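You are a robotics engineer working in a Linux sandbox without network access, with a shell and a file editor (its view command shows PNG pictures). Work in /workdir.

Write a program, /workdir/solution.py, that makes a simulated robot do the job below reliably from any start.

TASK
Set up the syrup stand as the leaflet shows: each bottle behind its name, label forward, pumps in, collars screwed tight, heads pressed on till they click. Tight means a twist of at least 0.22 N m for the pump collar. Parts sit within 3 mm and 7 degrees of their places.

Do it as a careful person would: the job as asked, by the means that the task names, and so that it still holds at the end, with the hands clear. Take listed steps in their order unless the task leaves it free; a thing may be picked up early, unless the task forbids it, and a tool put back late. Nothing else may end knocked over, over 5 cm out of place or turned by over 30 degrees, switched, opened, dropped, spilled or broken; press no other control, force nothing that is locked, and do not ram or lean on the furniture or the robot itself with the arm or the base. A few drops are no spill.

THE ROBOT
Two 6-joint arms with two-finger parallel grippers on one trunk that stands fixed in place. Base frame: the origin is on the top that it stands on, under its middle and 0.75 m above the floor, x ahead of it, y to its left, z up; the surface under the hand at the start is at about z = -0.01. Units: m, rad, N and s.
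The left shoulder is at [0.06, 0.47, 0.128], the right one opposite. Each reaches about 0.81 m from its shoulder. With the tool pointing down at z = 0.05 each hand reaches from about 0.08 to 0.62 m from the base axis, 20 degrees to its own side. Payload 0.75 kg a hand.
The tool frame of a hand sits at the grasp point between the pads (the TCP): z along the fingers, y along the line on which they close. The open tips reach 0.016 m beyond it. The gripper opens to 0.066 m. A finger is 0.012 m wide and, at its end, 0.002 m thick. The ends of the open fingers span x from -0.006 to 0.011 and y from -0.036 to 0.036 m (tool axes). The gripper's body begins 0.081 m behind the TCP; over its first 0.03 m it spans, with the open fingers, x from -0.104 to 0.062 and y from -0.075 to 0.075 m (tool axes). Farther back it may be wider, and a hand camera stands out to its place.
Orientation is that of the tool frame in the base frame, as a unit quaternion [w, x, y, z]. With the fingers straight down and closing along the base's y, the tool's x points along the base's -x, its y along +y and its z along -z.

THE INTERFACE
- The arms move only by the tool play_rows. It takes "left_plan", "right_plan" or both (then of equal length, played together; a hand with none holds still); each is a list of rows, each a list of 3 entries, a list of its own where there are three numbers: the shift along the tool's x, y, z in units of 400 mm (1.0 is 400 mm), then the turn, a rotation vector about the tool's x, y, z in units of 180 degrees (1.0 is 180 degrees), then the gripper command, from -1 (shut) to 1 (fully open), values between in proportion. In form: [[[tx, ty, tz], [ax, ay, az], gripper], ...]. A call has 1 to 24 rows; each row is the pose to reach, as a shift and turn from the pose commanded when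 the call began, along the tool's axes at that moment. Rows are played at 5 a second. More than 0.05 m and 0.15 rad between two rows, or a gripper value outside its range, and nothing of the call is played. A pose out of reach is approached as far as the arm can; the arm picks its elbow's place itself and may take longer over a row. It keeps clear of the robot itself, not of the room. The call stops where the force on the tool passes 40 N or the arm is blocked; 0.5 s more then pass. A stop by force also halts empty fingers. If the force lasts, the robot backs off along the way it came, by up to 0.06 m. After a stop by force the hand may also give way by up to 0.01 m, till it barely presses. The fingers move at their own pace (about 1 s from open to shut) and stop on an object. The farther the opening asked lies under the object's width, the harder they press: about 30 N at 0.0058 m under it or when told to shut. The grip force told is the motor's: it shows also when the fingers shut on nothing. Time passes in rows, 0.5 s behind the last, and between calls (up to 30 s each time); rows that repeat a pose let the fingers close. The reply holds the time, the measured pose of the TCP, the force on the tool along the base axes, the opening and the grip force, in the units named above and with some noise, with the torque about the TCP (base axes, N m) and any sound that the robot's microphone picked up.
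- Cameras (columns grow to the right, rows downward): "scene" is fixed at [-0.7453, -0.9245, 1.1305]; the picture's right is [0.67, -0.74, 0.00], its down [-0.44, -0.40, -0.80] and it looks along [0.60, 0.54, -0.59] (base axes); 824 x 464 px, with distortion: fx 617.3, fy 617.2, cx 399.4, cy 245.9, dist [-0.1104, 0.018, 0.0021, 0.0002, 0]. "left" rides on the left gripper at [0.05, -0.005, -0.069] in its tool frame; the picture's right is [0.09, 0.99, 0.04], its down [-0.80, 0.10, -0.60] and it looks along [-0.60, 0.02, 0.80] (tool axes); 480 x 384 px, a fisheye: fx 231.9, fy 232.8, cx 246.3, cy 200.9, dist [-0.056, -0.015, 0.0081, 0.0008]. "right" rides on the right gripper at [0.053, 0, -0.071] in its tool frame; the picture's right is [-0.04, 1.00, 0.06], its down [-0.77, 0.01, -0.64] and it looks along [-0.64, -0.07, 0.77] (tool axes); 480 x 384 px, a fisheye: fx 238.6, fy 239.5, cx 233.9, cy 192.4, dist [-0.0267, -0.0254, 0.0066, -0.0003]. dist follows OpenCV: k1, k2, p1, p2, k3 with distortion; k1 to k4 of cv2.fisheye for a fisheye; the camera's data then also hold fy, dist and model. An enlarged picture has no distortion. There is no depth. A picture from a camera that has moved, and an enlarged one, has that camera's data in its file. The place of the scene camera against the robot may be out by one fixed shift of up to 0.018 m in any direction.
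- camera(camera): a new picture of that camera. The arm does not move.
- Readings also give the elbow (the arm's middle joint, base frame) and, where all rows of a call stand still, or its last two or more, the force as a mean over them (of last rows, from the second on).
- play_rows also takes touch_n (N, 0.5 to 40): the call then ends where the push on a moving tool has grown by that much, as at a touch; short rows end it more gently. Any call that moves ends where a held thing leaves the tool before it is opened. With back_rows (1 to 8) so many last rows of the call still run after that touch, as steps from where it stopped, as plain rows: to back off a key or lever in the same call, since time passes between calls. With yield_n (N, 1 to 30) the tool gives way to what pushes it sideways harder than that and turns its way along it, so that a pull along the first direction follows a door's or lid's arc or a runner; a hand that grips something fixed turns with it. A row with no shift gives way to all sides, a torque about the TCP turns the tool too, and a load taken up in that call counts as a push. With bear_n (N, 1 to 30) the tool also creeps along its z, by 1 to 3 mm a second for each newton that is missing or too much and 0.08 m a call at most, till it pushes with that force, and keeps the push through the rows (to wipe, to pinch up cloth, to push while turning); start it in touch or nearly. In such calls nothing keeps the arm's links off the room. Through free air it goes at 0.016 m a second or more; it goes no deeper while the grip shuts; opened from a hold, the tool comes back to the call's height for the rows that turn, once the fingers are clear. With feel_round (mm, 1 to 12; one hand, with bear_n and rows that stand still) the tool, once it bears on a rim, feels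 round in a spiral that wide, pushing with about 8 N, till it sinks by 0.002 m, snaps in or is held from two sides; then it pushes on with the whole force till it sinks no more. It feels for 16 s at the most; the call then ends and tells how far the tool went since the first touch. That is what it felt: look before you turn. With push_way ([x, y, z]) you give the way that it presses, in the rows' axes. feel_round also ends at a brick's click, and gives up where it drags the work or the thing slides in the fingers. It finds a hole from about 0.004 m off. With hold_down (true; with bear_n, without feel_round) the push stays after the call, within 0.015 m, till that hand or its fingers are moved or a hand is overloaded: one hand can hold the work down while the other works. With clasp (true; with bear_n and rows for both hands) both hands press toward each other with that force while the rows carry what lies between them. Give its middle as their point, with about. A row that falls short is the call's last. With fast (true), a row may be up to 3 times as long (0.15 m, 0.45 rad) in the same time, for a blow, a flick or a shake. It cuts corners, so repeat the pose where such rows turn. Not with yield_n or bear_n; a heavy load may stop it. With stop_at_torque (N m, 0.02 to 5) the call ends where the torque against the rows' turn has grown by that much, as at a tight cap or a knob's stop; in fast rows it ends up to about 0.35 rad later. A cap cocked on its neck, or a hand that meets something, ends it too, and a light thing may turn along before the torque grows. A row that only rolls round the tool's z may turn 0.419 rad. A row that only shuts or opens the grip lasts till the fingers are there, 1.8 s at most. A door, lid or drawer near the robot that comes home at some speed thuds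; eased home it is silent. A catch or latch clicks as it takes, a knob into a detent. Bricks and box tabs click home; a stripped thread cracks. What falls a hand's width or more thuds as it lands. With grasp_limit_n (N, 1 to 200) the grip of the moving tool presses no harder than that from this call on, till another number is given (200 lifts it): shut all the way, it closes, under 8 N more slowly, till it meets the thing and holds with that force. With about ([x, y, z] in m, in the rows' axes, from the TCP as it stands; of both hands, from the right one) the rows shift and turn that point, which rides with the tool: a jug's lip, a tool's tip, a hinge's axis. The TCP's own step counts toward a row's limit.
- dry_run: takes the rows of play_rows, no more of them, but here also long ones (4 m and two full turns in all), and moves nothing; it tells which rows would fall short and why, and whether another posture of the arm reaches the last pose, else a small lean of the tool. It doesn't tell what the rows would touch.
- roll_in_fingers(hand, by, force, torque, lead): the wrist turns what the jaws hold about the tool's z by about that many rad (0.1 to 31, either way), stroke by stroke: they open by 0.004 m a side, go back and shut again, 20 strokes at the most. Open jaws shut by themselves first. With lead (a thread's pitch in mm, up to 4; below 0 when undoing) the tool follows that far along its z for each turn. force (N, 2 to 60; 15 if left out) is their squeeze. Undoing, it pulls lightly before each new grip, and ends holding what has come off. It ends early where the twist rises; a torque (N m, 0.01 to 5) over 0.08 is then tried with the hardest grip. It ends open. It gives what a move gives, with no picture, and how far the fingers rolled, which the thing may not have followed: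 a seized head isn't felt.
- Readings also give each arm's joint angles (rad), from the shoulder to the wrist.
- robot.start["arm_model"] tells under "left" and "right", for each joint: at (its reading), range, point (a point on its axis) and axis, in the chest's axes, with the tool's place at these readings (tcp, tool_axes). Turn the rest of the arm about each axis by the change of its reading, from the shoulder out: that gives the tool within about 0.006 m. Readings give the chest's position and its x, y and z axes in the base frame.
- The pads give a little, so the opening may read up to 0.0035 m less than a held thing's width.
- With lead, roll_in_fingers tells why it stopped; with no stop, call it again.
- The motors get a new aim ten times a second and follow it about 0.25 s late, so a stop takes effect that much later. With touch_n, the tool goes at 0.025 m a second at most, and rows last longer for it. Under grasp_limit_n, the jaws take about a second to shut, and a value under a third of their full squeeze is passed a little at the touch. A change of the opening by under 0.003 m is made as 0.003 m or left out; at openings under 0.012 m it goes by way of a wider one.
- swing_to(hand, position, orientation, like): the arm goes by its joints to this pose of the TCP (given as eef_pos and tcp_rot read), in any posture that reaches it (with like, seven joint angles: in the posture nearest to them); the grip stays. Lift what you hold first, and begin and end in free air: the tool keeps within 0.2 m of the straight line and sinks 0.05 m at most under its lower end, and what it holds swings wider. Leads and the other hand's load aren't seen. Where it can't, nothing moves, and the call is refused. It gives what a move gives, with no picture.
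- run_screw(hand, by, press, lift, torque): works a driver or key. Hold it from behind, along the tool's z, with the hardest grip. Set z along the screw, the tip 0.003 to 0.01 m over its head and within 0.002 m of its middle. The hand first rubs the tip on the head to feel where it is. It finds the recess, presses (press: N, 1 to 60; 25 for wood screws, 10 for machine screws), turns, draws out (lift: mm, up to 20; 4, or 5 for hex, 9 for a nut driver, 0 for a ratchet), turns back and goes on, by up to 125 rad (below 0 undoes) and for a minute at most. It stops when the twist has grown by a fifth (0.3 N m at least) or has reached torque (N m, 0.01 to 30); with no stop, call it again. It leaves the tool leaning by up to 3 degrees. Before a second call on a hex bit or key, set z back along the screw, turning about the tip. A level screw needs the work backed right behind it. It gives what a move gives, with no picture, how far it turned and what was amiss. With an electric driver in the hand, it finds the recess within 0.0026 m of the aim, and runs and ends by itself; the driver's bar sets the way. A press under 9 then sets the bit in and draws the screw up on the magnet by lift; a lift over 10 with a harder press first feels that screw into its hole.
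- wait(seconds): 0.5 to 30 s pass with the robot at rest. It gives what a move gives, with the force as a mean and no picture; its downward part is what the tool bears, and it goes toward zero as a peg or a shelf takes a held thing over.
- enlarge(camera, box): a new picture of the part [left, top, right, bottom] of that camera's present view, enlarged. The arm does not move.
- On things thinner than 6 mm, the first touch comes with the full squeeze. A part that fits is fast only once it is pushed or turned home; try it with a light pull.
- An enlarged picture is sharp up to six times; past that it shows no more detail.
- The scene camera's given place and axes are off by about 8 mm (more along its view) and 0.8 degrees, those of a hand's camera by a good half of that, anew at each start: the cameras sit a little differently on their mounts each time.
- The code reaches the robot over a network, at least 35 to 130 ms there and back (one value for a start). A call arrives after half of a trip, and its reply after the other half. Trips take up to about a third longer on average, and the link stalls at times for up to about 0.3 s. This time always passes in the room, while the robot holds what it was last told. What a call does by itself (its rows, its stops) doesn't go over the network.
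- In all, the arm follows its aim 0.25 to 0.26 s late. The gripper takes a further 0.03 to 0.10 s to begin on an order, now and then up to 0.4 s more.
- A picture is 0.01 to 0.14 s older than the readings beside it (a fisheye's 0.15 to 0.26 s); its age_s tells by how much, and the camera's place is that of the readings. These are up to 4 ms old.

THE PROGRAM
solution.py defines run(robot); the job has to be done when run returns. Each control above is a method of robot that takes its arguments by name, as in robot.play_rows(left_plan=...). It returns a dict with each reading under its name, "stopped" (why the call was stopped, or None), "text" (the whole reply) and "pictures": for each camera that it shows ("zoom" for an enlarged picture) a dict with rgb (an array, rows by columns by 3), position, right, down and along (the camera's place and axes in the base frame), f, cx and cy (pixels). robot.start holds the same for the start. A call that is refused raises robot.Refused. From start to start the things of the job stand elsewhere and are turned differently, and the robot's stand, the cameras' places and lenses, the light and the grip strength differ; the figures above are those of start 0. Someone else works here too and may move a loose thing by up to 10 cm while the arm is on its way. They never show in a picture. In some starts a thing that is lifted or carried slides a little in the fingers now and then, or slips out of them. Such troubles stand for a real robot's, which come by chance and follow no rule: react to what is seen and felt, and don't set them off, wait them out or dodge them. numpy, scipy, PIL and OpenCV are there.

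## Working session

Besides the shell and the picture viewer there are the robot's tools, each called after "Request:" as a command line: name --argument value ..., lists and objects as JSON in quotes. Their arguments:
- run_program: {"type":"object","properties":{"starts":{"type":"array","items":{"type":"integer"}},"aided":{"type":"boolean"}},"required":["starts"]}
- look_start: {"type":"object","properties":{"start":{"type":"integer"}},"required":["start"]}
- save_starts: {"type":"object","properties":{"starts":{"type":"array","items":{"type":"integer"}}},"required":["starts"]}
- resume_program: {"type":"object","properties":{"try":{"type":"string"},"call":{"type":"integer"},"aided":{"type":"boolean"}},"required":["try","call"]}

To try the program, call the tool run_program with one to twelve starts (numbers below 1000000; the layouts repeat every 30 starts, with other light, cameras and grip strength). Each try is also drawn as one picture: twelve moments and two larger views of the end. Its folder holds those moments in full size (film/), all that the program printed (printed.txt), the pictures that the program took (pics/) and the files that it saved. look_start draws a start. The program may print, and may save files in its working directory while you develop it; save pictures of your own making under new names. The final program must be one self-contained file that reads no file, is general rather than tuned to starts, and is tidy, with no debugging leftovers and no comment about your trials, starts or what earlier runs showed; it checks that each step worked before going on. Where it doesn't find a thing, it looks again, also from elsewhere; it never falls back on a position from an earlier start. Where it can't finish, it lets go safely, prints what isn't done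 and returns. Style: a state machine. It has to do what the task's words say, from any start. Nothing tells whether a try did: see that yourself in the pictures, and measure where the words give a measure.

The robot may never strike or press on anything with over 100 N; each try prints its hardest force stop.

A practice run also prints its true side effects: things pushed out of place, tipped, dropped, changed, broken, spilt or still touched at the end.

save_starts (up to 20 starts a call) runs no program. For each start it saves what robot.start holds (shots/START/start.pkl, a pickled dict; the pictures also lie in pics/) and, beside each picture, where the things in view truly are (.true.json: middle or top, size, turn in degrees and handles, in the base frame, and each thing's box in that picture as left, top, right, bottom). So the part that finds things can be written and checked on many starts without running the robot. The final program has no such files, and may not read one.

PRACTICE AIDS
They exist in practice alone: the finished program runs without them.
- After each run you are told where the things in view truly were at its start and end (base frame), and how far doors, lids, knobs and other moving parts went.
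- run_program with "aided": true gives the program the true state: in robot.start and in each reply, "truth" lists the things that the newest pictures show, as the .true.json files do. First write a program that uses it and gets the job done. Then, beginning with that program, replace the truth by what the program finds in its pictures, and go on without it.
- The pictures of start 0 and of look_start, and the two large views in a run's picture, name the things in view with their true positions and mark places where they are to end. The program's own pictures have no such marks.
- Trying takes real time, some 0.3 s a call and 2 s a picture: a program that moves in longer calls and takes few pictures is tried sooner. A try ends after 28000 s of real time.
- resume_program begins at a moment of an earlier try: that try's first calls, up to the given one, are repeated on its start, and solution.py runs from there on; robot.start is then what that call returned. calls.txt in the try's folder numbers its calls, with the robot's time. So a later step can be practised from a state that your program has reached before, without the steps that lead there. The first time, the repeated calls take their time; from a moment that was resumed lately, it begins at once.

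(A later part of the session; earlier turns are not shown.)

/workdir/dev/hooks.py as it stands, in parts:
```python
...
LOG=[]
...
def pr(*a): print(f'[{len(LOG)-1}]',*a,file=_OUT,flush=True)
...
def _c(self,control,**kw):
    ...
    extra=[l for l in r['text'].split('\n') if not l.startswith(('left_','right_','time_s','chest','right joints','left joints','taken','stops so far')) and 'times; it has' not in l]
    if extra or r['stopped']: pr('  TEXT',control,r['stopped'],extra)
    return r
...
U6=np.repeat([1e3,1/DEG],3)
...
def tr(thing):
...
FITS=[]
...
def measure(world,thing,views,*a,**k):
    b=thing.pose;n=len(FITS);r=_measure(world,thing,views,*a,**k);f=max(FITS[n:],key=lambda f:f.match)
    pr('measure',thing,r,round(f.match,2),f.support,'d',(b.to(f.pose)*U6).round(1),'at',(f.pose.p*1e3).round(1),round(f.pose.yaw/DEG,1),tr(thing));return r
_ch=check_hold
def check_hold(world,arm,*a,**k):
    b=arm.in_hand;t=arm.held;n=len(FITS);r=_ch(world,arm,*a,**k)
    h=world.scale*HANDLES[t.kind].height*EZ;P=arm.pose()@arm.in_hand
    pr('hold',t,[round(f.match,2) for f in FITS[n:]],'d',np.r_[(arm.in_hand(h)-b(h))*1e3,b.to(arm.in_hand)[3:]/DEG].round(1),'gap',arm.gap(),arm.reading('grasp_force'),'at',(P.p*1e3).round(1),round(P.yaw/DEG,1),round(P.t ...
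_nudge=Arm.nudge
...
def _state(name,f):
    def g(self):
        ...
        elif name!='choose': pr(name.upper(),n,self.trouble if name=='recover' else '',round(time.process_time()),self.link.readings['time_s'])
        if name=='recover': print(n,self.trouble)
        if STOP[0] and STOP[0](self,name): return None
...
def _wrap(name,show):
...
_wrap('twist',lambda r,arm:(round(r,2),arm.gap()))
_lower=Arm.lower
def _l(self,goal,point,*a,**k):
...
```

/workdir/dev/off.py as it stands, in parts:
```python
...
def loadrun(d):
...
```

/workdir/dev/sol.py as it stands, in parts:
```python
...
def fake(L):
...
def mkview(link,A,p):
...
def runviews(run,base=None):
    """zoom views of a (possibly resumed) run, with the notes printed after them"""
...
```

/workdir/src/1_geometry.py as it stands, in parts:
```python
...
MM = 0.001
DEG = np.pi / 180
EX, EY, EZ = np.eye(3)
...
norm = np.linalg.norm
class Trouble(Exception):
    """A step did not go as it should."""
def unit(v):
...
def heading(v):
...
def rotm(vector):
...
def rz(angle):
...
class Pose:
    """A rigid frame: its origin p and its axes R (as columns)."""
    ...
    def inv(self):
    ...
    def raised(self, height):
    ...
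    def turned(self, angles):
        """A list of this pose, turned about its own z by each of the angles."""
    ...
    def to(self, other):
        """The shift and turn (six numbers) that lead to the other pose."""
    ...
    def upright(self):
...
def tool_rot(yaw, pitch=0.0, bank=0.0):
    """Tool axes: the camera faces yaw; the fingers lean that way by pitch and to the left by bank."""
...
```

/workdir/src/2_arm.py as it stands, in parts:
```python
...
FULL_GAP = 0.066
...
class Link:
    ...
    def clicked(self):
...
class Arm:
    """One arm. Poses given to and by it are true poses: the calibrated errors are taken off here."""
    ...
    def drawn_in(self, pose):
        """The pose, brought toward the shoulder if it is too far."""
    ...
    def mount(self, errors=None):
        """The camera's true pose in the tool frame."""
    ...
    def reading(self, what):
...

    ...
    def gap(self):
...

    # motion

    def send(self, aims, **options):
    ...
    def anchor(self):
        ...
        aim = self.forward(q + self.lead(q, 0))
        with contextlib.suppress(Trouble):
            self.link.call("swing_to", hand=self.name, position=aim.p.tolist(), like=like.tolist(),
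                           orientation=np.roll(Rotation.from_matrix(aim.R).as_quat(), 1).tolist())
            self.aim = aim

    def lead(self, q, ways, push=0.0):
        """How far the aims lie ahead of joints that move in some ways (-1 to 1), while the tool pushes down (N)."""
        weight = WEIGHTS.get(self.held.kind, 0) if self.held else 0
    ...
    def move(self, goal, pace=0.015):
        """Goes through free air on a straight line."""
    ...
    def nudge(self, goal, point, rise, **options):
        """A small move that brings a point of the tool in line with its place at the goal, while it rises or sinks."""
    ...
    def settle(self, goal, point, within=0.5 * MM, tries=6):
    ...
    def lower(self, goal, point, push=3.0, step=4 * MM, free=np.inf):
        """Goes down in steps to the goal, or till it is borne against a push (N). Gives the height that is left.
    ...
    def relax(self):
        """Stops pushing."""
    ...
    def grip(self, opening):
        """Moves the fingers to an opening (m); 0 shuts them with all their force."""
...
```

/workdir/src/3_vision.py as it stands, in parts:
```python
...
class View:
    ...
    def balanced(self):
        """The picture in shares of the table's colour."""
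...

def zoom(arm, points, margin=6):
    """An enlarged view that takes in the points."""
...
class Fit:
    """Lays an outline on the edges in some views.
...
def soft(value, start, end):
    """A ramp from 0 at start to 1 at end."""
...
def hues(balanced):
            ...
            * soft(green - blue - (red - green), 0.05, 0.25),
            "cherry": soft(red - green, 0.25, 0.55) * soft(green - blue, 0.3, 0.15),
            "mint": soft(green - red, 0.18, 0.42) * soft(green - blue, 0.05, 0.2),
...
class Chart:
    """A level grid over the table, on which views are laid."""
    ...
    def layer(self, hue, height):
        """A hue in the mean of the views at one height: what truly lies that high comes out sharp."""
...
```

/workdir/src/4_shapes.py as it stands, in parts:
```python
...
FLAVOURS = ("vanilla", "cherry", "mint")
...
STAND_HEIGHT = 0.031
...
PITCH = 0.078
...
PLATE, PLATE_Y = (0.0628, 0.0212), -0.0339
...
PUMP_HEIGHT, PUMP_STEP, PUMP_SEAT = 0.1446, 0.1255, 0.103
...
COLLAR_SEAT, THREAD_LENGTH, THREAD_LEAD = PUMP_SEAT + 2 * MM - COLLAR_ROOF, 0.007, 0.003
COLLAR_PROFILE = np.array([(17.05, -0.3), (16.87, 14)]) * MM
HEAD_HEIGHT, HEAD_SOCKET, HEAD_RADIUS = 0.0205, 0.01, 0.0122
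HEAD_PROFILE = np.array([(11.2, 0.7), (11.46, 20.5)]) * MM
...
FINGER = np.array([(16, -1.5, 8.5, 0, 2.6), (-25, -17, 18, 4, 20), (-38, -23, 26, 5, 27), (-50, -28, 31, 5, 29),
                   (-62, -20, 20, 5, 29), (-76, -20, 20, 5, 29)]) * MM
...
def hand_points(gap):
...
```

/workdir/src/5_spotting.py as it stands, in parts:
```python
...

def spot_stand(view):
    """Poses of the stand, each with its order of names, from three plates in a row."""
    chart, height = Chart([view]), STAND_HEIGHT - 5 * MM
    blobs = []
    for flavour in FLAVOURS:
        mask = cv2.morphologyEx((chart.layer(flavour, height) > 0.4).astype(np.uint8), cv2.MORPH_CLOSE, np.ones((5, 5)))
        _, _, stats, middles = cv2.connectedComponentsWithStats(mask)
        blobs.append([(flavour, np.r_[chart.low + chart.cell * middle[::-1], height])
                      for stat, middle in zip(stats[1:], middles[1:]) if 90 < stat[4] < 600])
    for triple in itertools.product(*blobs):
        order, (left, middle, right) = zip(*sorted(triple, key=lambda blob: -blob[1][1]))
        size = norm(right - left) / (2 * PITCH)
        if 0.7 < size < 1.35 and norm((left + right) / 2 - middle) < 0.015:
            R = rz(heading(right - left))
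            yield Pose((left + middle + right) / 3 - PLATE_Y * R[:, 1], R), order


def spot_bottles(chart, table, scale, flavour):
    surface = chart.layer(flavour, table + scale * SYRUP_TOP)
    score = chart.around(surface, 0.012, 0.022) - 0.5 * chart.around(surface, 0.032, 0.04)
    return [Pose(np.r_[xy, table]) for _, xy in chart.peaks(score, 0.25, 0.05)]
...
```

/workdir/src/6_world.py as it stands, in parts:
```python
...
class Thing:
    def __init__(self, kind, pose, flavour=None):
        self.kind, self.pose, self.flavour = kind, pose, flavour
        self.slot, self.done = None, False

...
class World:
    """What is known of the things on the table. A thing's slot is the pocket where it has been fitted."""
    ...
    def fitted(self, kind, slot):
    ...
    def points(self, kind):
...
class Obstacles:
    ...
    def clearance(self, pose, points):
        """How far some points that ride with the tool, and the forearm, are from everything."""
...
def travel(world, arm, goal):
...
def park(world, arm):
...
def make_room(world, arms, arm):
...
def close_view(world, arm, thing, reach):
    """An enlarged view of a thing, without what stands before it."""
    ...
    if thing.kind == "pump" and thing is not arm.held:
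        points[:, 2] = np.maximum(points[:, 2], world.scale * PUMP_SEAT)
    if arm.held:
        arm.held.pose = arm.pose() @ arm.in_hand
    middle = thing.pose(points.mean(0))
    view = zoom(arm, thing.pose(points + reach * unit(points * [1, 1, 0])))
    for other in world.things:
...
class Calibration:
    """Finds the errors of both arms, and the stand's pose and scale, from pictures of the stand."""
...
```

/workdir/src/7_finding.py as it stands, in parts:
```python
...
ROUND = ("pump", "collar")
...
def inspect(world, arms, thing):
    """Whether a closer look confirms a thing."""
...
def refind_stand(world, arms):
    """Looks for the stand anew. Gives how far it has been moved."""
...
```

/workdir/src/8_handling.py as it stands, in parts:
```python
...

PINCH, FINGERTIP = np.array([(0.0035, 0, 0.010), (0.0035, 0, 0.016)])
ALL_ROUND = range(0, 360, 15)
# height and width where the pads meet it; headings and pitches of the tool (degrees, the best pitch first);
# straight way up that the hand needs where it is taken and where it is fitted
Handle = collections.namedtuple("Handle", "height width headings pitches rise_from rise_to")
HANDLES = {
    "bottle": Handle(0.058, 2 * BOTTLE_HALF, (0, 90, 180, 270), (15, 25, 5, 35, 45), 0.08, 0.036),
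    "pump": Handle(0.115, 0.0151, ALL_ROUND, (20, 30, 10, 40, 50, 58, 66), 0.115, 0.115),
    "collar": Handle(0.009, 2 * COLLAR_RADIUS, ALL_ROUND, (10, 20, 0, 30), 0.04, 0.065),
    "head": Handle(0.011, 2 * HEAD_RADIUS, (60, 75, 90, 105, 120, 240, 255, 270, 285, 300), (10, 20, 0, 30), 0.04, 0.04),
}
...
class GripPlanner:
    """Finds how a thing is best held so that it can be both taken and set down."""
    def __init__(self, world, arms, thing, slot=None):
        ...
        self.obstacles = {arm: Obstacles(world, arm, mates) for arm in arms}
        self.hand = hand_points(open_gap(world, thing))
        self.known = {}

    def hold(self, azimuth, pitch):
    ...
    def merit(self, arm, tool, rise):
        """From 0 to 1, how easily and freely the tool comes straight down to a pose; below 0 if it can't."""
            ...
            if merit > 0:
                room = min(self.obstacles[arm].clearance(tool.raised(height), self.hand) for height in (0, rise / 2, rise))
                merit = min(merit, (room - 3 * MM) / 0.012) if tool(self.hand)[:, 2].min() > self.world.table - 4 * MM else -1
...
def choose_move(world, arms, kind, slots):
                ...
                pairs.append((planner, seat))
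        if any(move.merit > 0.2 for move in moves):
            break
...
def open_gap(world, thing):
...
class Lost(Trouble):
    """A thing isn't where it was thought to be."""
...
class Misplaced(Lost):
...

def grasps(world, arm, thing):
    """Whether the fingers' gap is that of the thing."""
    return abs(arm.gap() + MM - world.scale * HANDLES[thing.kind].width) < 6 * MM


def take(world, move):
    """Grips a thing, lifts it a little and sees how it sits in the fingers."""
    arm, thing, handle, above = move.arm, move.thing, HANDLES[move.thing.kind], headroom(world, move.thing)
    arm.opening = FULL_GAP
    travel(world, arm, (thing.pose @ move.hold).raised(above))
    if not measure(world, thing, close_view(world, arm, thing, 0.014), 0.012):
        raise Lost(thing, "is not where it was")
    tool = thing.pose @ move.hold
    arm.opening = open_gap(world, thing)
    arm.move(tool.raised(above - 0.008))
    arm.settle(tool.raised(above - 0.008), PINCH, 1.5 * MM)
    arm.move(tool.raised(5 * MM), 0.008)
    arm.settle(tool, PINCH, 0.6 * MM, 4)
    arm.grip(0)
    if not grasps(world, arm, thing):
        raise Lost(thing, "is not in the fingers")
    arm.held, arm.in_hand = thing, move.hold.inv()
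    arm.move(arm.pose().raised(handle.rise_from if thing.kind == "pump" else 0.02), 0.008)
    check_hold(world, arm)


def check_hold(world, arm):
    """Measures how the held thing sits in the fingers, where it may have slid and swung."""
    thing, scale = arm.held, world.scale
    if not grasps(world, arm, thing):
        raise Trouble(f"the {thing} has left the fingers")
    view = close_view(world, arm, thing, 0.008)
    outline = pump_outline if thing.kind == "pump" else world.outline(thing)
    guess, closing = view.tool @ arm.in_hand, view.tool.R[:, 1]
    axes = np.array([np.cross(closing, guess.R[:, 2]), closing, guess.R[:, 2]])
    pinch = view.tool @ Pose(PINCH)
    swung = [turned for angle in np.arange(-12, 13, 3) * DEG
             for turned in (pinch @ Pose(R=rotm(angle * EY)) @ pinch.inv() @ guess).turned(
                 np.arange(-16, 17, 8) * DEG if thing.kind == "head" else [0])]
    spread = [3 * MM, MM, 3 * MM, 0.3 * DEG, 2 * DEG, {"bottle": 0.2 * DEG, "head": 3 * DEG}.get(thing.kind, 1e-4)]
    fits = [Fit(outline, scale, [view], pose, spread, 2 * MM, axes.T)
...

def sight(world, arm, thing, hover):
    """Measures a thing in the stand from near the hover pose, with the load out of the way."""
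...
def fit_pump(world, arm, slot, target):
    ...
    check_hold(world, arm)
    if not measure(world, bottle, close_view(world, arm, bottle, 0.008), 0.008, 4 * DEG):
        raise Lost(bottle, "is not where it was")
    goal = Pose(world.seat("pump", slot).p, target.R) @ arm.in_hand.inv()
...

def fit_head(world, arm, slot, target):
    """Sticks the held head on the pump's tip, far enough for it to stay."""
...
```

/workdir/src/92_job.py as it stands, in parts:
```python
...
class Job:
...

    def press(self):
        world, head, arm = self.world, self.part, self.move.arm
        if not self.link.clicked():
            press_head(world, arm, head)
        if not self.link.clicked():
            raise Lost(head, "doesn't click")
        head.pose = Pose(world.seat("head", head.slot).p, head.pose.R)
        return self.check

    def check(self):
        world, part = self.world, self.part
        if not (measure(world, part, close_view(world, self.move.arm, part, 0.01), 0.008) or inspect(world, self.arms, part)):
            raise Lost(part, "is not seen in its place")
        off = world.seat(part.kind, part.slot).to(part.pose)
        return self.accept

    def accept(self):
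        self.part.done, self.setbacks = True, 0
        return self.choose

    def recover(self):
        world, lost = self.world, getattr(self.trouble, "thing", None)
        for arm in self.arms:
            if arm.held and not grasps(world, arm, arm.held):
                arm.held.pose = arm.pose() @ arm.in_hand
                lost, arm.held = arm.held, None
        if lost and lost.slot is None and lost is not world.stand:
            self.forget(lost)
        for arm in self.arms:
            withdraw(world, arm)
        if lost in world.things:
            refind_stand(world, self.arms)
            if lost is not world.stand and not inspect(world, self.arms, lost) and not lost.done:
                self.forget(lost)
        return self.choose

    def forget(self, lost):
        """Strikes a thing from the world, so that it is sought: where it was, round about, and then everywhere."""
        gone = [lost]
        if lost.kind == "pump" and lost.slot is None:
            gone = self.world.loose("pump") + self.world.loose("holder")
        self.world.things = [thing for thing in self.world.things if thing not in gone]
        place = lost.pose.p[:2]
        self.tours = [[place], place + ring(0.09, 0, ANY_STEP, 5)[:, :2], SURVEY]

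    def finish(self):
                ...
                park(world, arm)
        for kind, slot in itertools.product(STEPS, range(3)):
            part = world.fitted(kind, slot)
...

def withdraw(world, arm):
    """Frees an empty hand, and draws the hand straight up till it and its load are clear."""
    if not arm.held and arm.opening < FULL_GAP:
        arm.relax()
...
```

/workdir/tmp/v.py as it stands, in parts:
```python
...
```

Request:
save_starts --starts '[60,61,62,63,64,65,66,67,68,69,70,71,72,73,74,75,76,77,78,79]'

```text
shots/60: start.pkl, pics/000_scene.true.json, pics/000_right.true.json, pics/000_left.true.json
shots/61: start.pkl, pics/000_scene.true.json, pics/000_right.true.json, pics/000_left.true.json
shots/62: start.pkl, pics/000_scene.true.json, pics/000_right.true.json, pics/000_left.true.json
shots/63: start.pkl, pics/000_scene.true.json, pics/000_right.true.json, pics/000_left.true.json
shots/64: start.pkl, pics/000_scene.true.json, pics/000_right.true.json, pics/000_left.true.json
shots/65: start.pkl, pics/000_scene.true.json, pics/000_right.true.json, pics/000_left.true.json
shots/66: start.pkl, pics/000_scene.true.json, pics/000_right.true.json, pics/000_left.true.json
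shots/67: start.pkl, pics/000_scene.true.json, pics/000_right.true.json, pics/000_left.true.json
shots/68: start.pkl, pics/000_scene.true.json, pics/000_right.true.json, pics/000_left.true.json
shots/69: start.pkl, pics/000_scene.true.json, pics/000_right.true.json, pics/000_left.true.json
shots/70: start.pkl, pics/000_scene.true.json, pics/000_right.true.json, pics/000_left.true.json
shots/71: start.pkl, pics/000_scene.true.json, pics/000_right.true.json, pics/000_left.true.json
shots/72: start.pkl, pics/000_scene.true.json, pics/000_right.true.json, pics/000_left.true.json
shots/73: start.pkl, pics/000_scene.true.json, pics/000_right.true.json, pics/000_left.true.json
shots/74: start.pkl, pics/000_scene.true.json, pics/000_right.true.json, pics/000_left.true.json
shots/75: start.pkl, pics/000_scene.true.json, pics/000_right.true.json, pics/000_left.true.json
shots/76: start.pkl, pics/000_scene.true.json, pics/000_right.true.json, pics/000_left.true.json
shots/77: start.pkl, pics/000_scene.true.json, pics/000_right.true.json, pics/000_left.true.json
shots/78: start.pkl, pics/000_scene.true.json, pics/000_right.true.json, pics/000_left.true.json
shots/79: start.pkl, pics/000_scene.true.json, pics/000_right.true.json, pics/000_left.true.json
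```

```bash
cd /workdir && head -c 500 shots/40/pics/000_left.true.json; echo; cat > tmp/col.py <<'E'
import sys;sys.path.insert(0,'/workdir/dev')
from sol import *
from PIL import Image
R=collections.defaultdict(list)
for s in sorted(int(d.split('/')[1]) for d in glob.glob('shots/*')):
  for cam in('left','right'):
    im=np.array(Image.open(f'shots/{s}/pics/000_{cam}.png').convert('RGB')).astype(np.float32)
    T=json.load(open(f'shots/{s}/pics/000_{cam}.true.json'));T=T['things'] if isinstance(T,dict) else T
    px=im[:150,100:380].reshape(-1,3);px=px[px.min(1)>=np.percentile(px.min(1),45)];tab=np.median(px,0)
    b=cv2.GaussianBlur(im,(0,0),.7)/(tab+1);lg=np.log(b+.06);R['table'].append((s,*np.diff(-np.log(tab)),tab.max()/100))
    for t in T:
        n=t['name'];box=t.get('box') or t.get('box_px')
        if not box: continue
        l,tp,r,bt=[max(0,int(v)) for v in box];P=lg[tp:bt,l:r].reshape(-1,3)
        if len(P)<100 or tp>230: continue
        rg,gb=P[:,0]-P[:,1],P[:,1]-P[:,2];br=P.max(1)>-.55
        M=dict(v=(gb>.45)&(rg>-.15)&br,c=(rg>.5)&(gb<.25)&br,m=(rg<-.3)&br)
        ks={'syrup stand':'vcm','pump collar':'v'}.get(n) or (n[0] if 'syrup bottle' in n else '')
        for k in ks:
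            m=M[k]
            if m.sum()>50: R[n.split()[-1]+' '+k].append((s,np.median(rg[m]),np.median(gb[m]),np.exp(np.median(P[m].max(1)))))
for k,v in sorted(R.items()):
    v=np.array(v);print(k,len(v),*[np.percentile(v[:,i],[0,5,50,95,100]) for i in(1,2,3)])
E
python3 tmp/col.py
```

```text
{"time_s": 0.0, "things": [{"name": "vanilla syrup bottle", "centre": [0.266, 0.166, 0.054], "size": [0.049, 0.049, 0.115], "yaw": -114.0, "tilt": 0, "foot_top_z": [-0.003, 0.112], "box": [267, 30, 344, 95]}, {"name": "syrup pump", "centre": [0.009, -0.269, 0.08], "size": [0.025, 0.025, 0.144], "yaw": 6.0, "tilt": 0, "foot_top_z": [0.008, 0.151]}, {"name": "cherry syrup bottle", "centre": [0.243, 0.259, 0.054], "size": [0.049, 0.049, 0.115], "yaw": 4.0, "tilt": 0, "foot_top_z": [-0.003, 0.112], 
bottle c 111 [0.53 0.54 0.64 0.82 1.01] [-0.31 -0.22 -0.01  0.17  0.22] [0.58 0.6  0.74 0.95 1.05]
bottle m 97 [-0.75 -0.64 -0.5  -0.37 -0.34] [0.16 0.23 0.32 0.42 0.51] [0.59 0.6  0.68 0.86 0.96]
bottle v 110 [0.08 0.1  0.15 0.21 0.25] [0.47 0.5  0.61 0.86 1.04] [0.6  0.67 0.94 1.2  1.4 ]
collar v 346 [0.07 0.14 0.2  0.27 0.32] [0.47 0.51 0.66 0.94 1.05] [0.59 0.64 0.9  1.35 1.8 ]
stand c 121 [0.55 0.65 0.83 0.97 1.08] [-0.3  -0.22 -0.05  0.18  0.21] [0.66 0.69 0.85 1.09 1.26]
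stand m 121 [-0.69 -0.63 -0.53 -0.44 -0.38] [0.25 0.33 0.41 0.57 0.63] [0.63 0.64 0.76 0.93 1.  ]
stand v 120 [0.12 0.14 0.19 0.27 0.31] [0.47 0.56 0.8  1.17 1.29] [0.75 0.82 0.98 1.25 1.47]
table 160 [-0.14 -0.09  0.    0.09  0.23] [-0.11 -0.04  0.04  0.13  0.19] [0.74 0.86 1.13 1.51 1.76]
```

```bash
cd /workdir && cat > tmp/s30.py <<'E'
import sys;sys.path.insert(0,'/workdir/dev')
from sol import *
L,P=loadrun('runs/028_start30');link,A=fake(L)
p=[p for p in P if p['n']>0][0];v=mkview(link,A,p);ch=Chart([v],(.15,-.25),(.55,.2))
im=np.hstack([ch.layer(f,.026) for f in FLAVOURS+('light',)]);cv2.imwrite('tmp/a.png',np.clip(im*200,0,255))
b=v.balanced()
for x,y in ((262,95),(228,135),(300,62),(245,92)): print(b[y,x],-np.diff(np.log(b[y,x]+.06)))
E
python3 tmp/s30.py
```

```text
[0.61 0.38 0.33] [0.41 0.12]
[0.13 0.12 0.12] [0.07 0.01]
[0.59 0.38 0.3 ] [0.39 0.2 ]
[1.14 0.59 0.72] [ 0.61 -0.18][ WARN:0@0.658] global loadsave.cpp:1063 imwrite_ Unsupported depth image for selected encoder is fallbacked to CV_8U.
```

View /workdir/tmp/a.png

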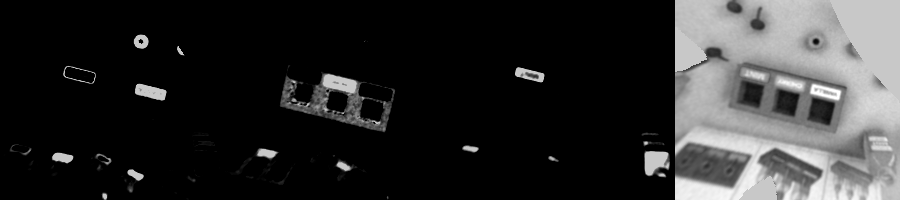

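```bash
cd /workdir
python3 - <<'E'
def sub(p,*pairs):
    s=open(p).read()
    for a,b in pairs:
        if isinstance(a,tuple):
            i=s.index(a[0]);j=s.index(a[1],i) if a[1] else len(s);s=s[:i]+b+s[j:]
        else:
            assert s.count(a)==1,(p,a,s.count(a));s=s.replace(a,b)
    open(p,'w').write(s)
import inspect
open('dev/ed.py','w').write('''def sub(p,*pairs):
    p='/workdir/'+p;s=open(p).read()
    for a,b in pairs:
        if isinstance(a,tuple):
            i=s.index(a[0]);j=s.index(a[1],i) if a[1] else len(s);s=s[:i]+b+s[j:]
        else:
            assert s.count(a)==1,(p,a,s.count(a));s=s.replace(a,b)
    open(p,'w').write(s)
''')
sub('src/3_vision.py',('soft(red - green, 0.25, 0.55) * soft(green - blue, 0.3, 0.15)','soft(red - green, 0.25, 0.55) * soft(red - green - (green - blue), 0.1, 0.35)'))
sub('src/5_spotting.py',(('def spot_stand','def spot_bottles'),'''def spot_stand(view):
    """Poses of the stand, each with its order of names: two plates with the third colour between them."""
    chart, height = Chart([view]), STAND_HEIGHT - 5 * MM
    masks, blobs = {}, []
    for flavour in FLAVOURS:
        mask = cv2.morphologyEx((chart.layer(flavour, height) > 0.4).astype(np.uint8), cv2.MORPH_CLOSE, np.ones((5, 5)))
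        masks[flavour] = cv2.morphologyEx(mask, cv2.MORPH_OPEN, np.ones((3, 3)))
        _, _, stats, middles = cv2.connectedComponentsWithStats(masks[flavour])
        blobs += [(flavour, middle[::-1]) for stat, middle in zip(stats[1:], middles[1:]) if 90 < stat[4] < 600]
    for (first, left), (last, right) in itertools.permutations(blobs, 2):
        between = [flavour for flavour in FLAVOURS if flavour not in (first, last)]
        middle, size = (left + right) / 2, chart.cell * norm(right - left) / (2 * PITCH)
        row, column = middle.astype(int)
        if (first != last and left[1] > right[1] and 0.7 < size < 1.35
                and masks[between[0]][row - 3:row + 4, column - 3:column + 4].sum() > 10):
            R = rz(heading(right - left))
            yield Pose(np.r_[chart.low + chart.cell * middle, height] - PLATE_Y * R[:, 1], R), (first, *between, last)


'''))
sub('src/3_vision.py',('''def zoom(arm, points, margin=6):''','''def in_sight(arm, point):
    return unit((arm.pose() @ arm.mount()).inv()(point))[2] > np.cos(42 * DEG)


def zoom(arm, points, margin=6):'''))
sub('src/6_world.py',('''        points[:, 2] = np.maximum(points[:, 2], world.scale * PUMP_SEAT)
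''','''        points[:, 2] = np.maximum(points[:, 2], world.scale * (COLLAR_SEAT if thing.slot is not None else PUMP_SEAT))
'''),('''points + reach * unit(points * [1, 1, 0])''','''points + reach * (unit(points * [1, 1, 0]) - (points[:, 2:] < MM) * (thing is arm.held) * EZ)'''))
sub('src/8_handling.py',
('''        self.hand = hand_points(open_gap(world, thing))
''','''        self.hand = hand_points(open_gap(world, thing))
        self.bulk = self.hand[self.hand[:, 2] < (0.007 if thing.kind == "pump" else np.inf)]
'''),
('clearance(tool.raised(height), self.hand)','clearance(tool.raised(height), self.bulk)'),
('if any(move.merit > 0.2 for move in moves):','if any(move.merit > 0.2 or kind == "pump" for move in moves):'),
(('def grasps(','def sight('),'''def grasps(world, arm, thing):
    """Whether the fingers' gap is that of the thing."""
    return abs(arm.gap() + MM - world.scale * HANDLES[thing.kind].width) < 4 * MM


def take(world, move):
    """Grips a thing, lifts it a little and sees that it follows."""
    arm, thing, handle, above = move.arm, move.thing, HANDLES[move.thing.kind], headroom(world, move.thing)
    arm.opening = FULL_GAP
    travel(world, arm, (thing.pose @ move.hold).raised(above))
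    if not measure(world, thing, close_view(world, arm, thing, 0.014), 0.012):
        raise Lost(thing, "is not where it was")
    thing.home, tool = thing.pose, thing.pose @ move.hold
    arm.opening = open_gap(world, thing)
    arm.move(tool.raised(above - 0.008))
    arm.settle(tool.raised(above - 0.008), PINCH, 1.5 * MM)
    arm.move(tool.raised(5 * MM), 0.008)
    arm.settle(tool, PINCH, 0.6 * MM, 4)
    arm.grip(0)
    if not grasps(world, arm, thing):
        raise Lost(thing, "is not in the fingers")
    arm.held, arm.in_hand = thing, move.hold.inv()
    arm.move(arm.pose().raised(0.06 if thing.kind == "pump" else 0.02), 0.008)
    if check_hold(world, arm) > handle.slide:
        raise Misplaced(thing, "has slid in the fingers")
    if thing.kind == "pump":
        arm.move(tool.raised(handle.rise_from), 0.01)


def check_hold(world, arm):
    """Measures how the held thing sits in the fingers, where it may have slid and swung. Gives how far it has slid."""
    thing, scale = arm.held, world.scale
    if arm.empty():
        raise Trouble(f"the {thing} has left the fingers")
    view = close_view(world, arm, thing, 0.012)
    outline = pump_outline if thing.kind == "pump" else world.outline(thing)
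    guess, closing = view.tool @ arm.in_hand, view.tool.R[:, 1]
    axes = np.array([np.cross(closing, guess.R[:, 2]), closing, guess.R[:, 2]])
    spread = [3 * MM, MM, 3 * MM, 0.3 * DEG, 2 * DEG, {"bottle": 0.2 * DEG, "head": 3 * DEG}.get(thing.kind, 1e-4)]
    fits = [Fit(outline, scale, [view], guess, spread, 2 * MM, axes.T)]
    pinch, twists = view.tool @ Pose(PINCH), np.arange(-24, 25, 8) * DEG if thing.kind == "head" else [0]
    swung = [pose for angle in np.arange(-15, 16, 3) * DEG
             for pose in (pinch @ Pose(R=rotm(angle * EY)) @ pinch.inv() @ guess).turned(twists)]
    for drop in (0, 0.015, 0.03):
        fits += [Fit(outline, scale, [view], pose, spread, 2 * MM, axes.T)
                 for pose in search(outline, scale, view, [pose.raised(-drop) for pose in swung], 0.011, 2, axes[::2])]
        fit = max(fits, key=lambda fit: fit.match + 0.06 * (fit is fits[0]))
        if fit.match > 0.85:
            break
    if fit.match < 0.55:
        raise Misplaced(thing, "can't be made out in the fingers")
    before, arm.in_hand = arm.in_hand, view.tool.inv() @ fit.pose
    return norm(arm.in_hand.inv()(PINCH) - before.inv()(PINCH))


def let_go(world, arm):
    """Opens the fingers and draws them up from the thing."""
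    arm.relax()
    thing, tool = arm.held, arm.pose()
    thing.pose, arm.held = (tool @ arm.in_hand).upright(), None
    arm.grip(open_gap(world, thing))
    arm.move(arm.drawn_in(tool.raised(headroom(world, thing))), 0.01)


def set_down(world, arm, target):
    """Stands the held thing on the table, or a pump in its holder."""
    hover = target.raised(HANDLES["pump"].rise_from if arm.held.kind == "pump" else 0.03) @ arm.in_hand.inv()
    if norm(arm.off(hover, arm.in_hand.p)[:2]) > 0.01:
        travel(world, arm, hover)
        with contextlib.suppress(Misplaced):
            check_hold(world, arm)
    arm.lower(target.raised(-0.01) @ arm.in_hand.inv(), arm.in_hand.p, 2.0, 6 * MM, free=0.02)


'''),
('''    if not measure(world, bottle, close_view(world, arm, bottle, 0.008), 0.008, 4 * DEG):
''','''    if in_sight(arm, bottle.pose.p) and not measure(world, bottle, close_view(world, arm, bottle, 0.008), 0.008, 4 * DEG):
'''),
(('def fit_head(',None),'''def press(arm, goal, point, most):
    """Pushes down ever harder, till a click is heard or a point of the tool sinks to the goal or drifts aside."""
    for push in range(8, most + 1, 2):
        off = arm.off(goal, point)
        if arm.link.clicked() or off[2] > 0 or norm(off[:2]) > 3 * MM or norm(arm.reading("contact_force")) > 33:
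            break
        arm.nudge(goal, point, -MM, push=push, learn=0)


def fit_head(world, arm, slot, target):
    """Pushes the held head onto the pump's tip till it clicks or the fingers slide."""
    pump, socket = world.fitted("pump", slot), world.scale * HEAD_SOCKET
    if not sight(world, arm, pump, target.raised(socket + 0.014) @ arm.in_hand.inv()):
        raise Lost(pump, "is not where it was")
    seat = world.seat("head", slot)
    arm.move(seat.raised(socket + 0.012) @ arm.in_hand.inv(), 0.008)
    check_hold(world, arm)
    arm.link.sounds = ""
    seat = peck(world, arm, seat, 0, socket, 0.5 * socket, 0.6 * MM, push=10.0)
    press(arm, seat.raised(-MM) @ arm.in_hand.inv(), arm.in_hand.p, 26)
    arm.in_hand = arm.pose().inv() @ seat


def press_head(world, arms, head):
    """Presses on a head's top with the tips of both fingers, as upright as may be, till it clicks."""
    planner, top = GripPlanner(world, arms, head, head.slot), world.scale * HEAD_HEIGHT * EZ

    def tips(pitch):
        """The point of the fingertips that bears: their middle, or their lower edge."""
        return np.array([FINGER[0, 2] if pitch else FINGER[0, 1:3].mean(), 0, FINGER[0, 0]])

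    def hold(azimuth, pitch):
        R = tool_rot(azimuth * DEG, pitch * DEG)
        return head.pose.upright() @ Pose(top - R @ tips(pitch), R)

    arm, azimuth, pitch = max(itertools.product(arms, ALL_ROUND, (0, 4, 8, 14, 20, 30)),
                              key=lambda way: min(planner.merit(way[0], hold(*way[1:]), 0.015), 0.1) - way[2] / 400)
    make_room(world, arms, arm)
    arm.opening = FULL_GAP
    travel(world, arm, hold(azimuth, pitch).raised(0.015))
    if not measure(world, head, close_view(world, arm, head, 0.01), 0.006, tilt=2 * DEG):
        raise Lost(head, "is not on the pump")
    goal, point = hold(azimuth, pitch), tips(pitch)
    arm.grip(0.012)
    arm.settle(goal.raised(0.006), point, 0.6 * MM)
    arm.lower(goal.raised(-0.008), point, 4.0, 3 * MM, free=0.012)
    press(arm, goal.raised(-0.008), point, 30)
    arm.relax()
    arm.move(goal.raised(0.015), 0.008)
    arm.grip(FULL_GAP)
    return arm
'''),
('PINCH, FINGERTIP = np.array([(0.0035, 0, 0.010), (0.0035, 0, 0.016)])','PINCH = np.array([0.0035, 0, 0.010])'),
('''where it is fitted
Handle = collections.namedtuple("Handle", "height width headings pitches rise_from rise_to")''','''where it is fitted; harmless slide in the fingers
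Handle = collections.namedtuple("Handle", "height width headings pitches rise_from rise_to slide")'''),
('0.08, 0.036)','0.08, 0.036, 0.01)'),('0.115, 0.115)','0.115, 0.115, 0.006)'),('0.04, 0.065)','0.04, 0.065, 0.004)'),('0.04, 0.04)','0.04, 0.04, 0.004)'),
('Handle(0.009, 2 * COLLAR','Handle(0.008, 2 * COLLAR'),('Handle(0.011, 2 * HEAD_RADIUS','Handle(0.013, 2 * HEAD_RADIUS'),
)
sub('src/4_shapes.py',('0.0205, 0.01, 0.0122','0.0205, 0.0113, 0.0122'))
sub('src/2_arm.py',('''    # motion
''','''    def empty(self):
        return self.gap() < 3 * MM

    # motion
'''))
sub('src/6_world.py',('self.slot, self.done = None, False','self.home, self.slot, self.done = pose, None, False'))
sub('src/92_job.py',
(('    def press(self):','    def accept'),'''    def press(self):
        world, head = self.world, self.part
        seat = world.seat("head", head.slot)
        if not self.link.clicked():
            head.pose = seat.raised(HEAD_SOCKET / 2)
            self.move = self.move._replace(arm=press_head(world, self.arms, head))
        if not self.link.clicked():
            raise Trouble("the head doesn't click")
        head.pose = seat
        return self.check

    def check(self):
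        world, part = self.world, self.part
        if not (measure(world, part, close_view(world, self.move.arm, part, 0.01), 0.008) or inspect(world, self.arms, part)):
            raise Lost(part, "is not seen in its place")
        off = world.seat(part.kind, part.slot).to(part.pose)
        if norm(off[:2]) > 5 * MM or abs(off[2]) > 6 * MM or part.kind not in ROUND and abs(off[5]) > 6 * DEG:
            raise Misplaced(part, "doesn't sit right")
        return self.accept

    def put_back(self):
        arm = self.move.arm
        make_room(self.world, self.arms, arm)
        set_down(self.world, arm, arm.held.home)
        let_go(self.world, arm)
        return self.choose

'''),
(('    def recover(self):','    def forget'),'''    def recover(self):
        world, thing = self.world, getattr(self.trouble, "thing", None)
        lost = None if isinstance(self.trouble, Misplaced) else thing
        for arm in self.arms:
            if arm.held and (arm.empty() or "left the tool" in str(self.trouble)):
                arm.grip(0)
            if arm.held and arm.empty():
                arm.held.pose = arm.pose() @ arm.in_hand
                lost, arm.held = arm.held, None
        if lost and lost.slot is None and lost is not world.stand:
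            self.forget(lost)
        held = next((arm.held for arm in self.arms if arm.held), None)
        if held and held is thing and norm((held.pose.p - held.home.p)[:2]) < 0.01:
            return self.put_back
        for arm in self.arms:
            withdraw(world, arm)
        if lost in world.things:
            refind_stand(world, self.arms)
            if lost is not world.stand and not inspect(world, self.arms, lost) and not lost.done:
                self.forget(lost)
        elif thing and thing.kind != "head":
            thing.slot = None
        return self.put_back if held and (held is thing or self.setbacks % 3 == 0) else self.choose

'''),
('''            with contextlib.suppress(Trouble):
                if arm.held:
                    pass
            with contextlib.suppress(Trouble):
                park(world, arm)
''','''            with contextlib.suppress(Trouble):
                withdraw(world, arm)
                if arm.held:
                    self.put_back()
            with contextlib.suppress(Trouble):
                park(world, arm)
'''),
(('        for kind, slot in itertools.product(STEPS','\n\ndef withdraw'),'''        undone = [f"{kind} {slot + 1}" for kind, slot in itertools.product(STEPS, range(3))
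                  if not (world.fitted(kind, slot) and world.fitted(kind, slot).done)]
        print(f"Not done: {', '.join(undone)}. Last trouble: {self.trouble}." if undone else "The syrup stand is set up.")
'''))
sub('dev/hooks.py',("print(n,self.trouble)","print(n,str(self.trouble)[:90])"),("[round(f.match,2) for f in FITS[n:]]","round(FITS[n].match,2),round(max(f.match for f in FITS[n:]),2)"),
("_lower=Arm.lower","_wrap('press',lambda r,arm,goal,point,most:(arm.link.clicked(),(arm.off(goal,point)*U6).round(1),[round(l[2][arm.name+'_contact_force'][2]) for l in LOG[-5:] if 'time_s' in l[2]]))\n_lower=Arm.lower"),
("pr('  TEXT',control,r['stopped'],extra)","pr('  TEXT',control,[e[:100] for e in extra])"),
("r=_ch(world,arm,*a,**k)\n","\n    try: r=_ch(world,arm,*a,**k)\n    except Trouble: pr('hold FAILED',t,arm.gap(),max([f.match for f in FITS[n:]]+[0]),tr(t));raise\n"),("n=len(FITS);\n","n=len(FITS)\n"))
E
cat > tmp/s30.py <<'E'
import sys,time;sys.path.insert(0,'/workdir/dev')
from sol import *
import sol
for run in sorted(glob.glob('runs/028*')+glob.glob('runs/01[23]*')):
    L,P=loadrun(run);link,A=fake(L)
    w=World();C=Calibration(w,list(A.values()))
    p=[p for p in P if p['n']>0][0];v=mkview(link,A,p)
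    print(run[5:],[(''.join(x[0] for x in o),round(f.match,2),f.support) for g,o in spot_stand(v) for f in [C.fit(v,g,o,.012)]])
# slid bottle
V,c=runviews('runs/028_start32');C=pickle.load(open('runs/028_start32/check.pkl','rb'))[182]
w=World();w.scale=c['scale'];t=Thing('bottle',Pose(),'vanilla');w.things=[t]
for n in (182,185):
    v=V[n];arm=v.arm;arm.held=t;arm.in_hand=Pose(*C['arms'][0]['in_hand']);arm.empty=lambda:False
    sol.close_view=lambda *a:v
    t0=time.time();print(check_hold(w,arm),(v.tool@arm.in_hand).p*1e3,(v.tool@arm.in_hand).tilt/DEG,time.time()-t0)
E
python3 tmp/s30.py | ./sq
```

```text
012_start1 [('vcm', (1.0), 285)]
012_start12 [('vcm', (1.0), 295)]
012_start25 [('vcm', (1.0), 285)]
012_start7 [('vcm', (.98), 290), ('mvc', (.6), 188)]
013_start0 [('vcm', (.99), 291)]
013_start16 [('vcm', (1.0), 311)]
028_start30 [('vcm', (.99), 291)]
028_start31 [('vcm', (1.0), 287)]
028_start32 [('vcm', (1.0), 284)]
028_start33 [('vcm', (.99), 295)]
.019808652949355146 [133.19 274.2 -6.61] .4045568876330348 .48509883880615234
.020113719622890595 [306.06 28.35 17.59] .5282721588555737 .2899136543273926
```

```bash
cd /workdir && ./mk dev/hooks.py
```

```text
2128 solution.py
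```

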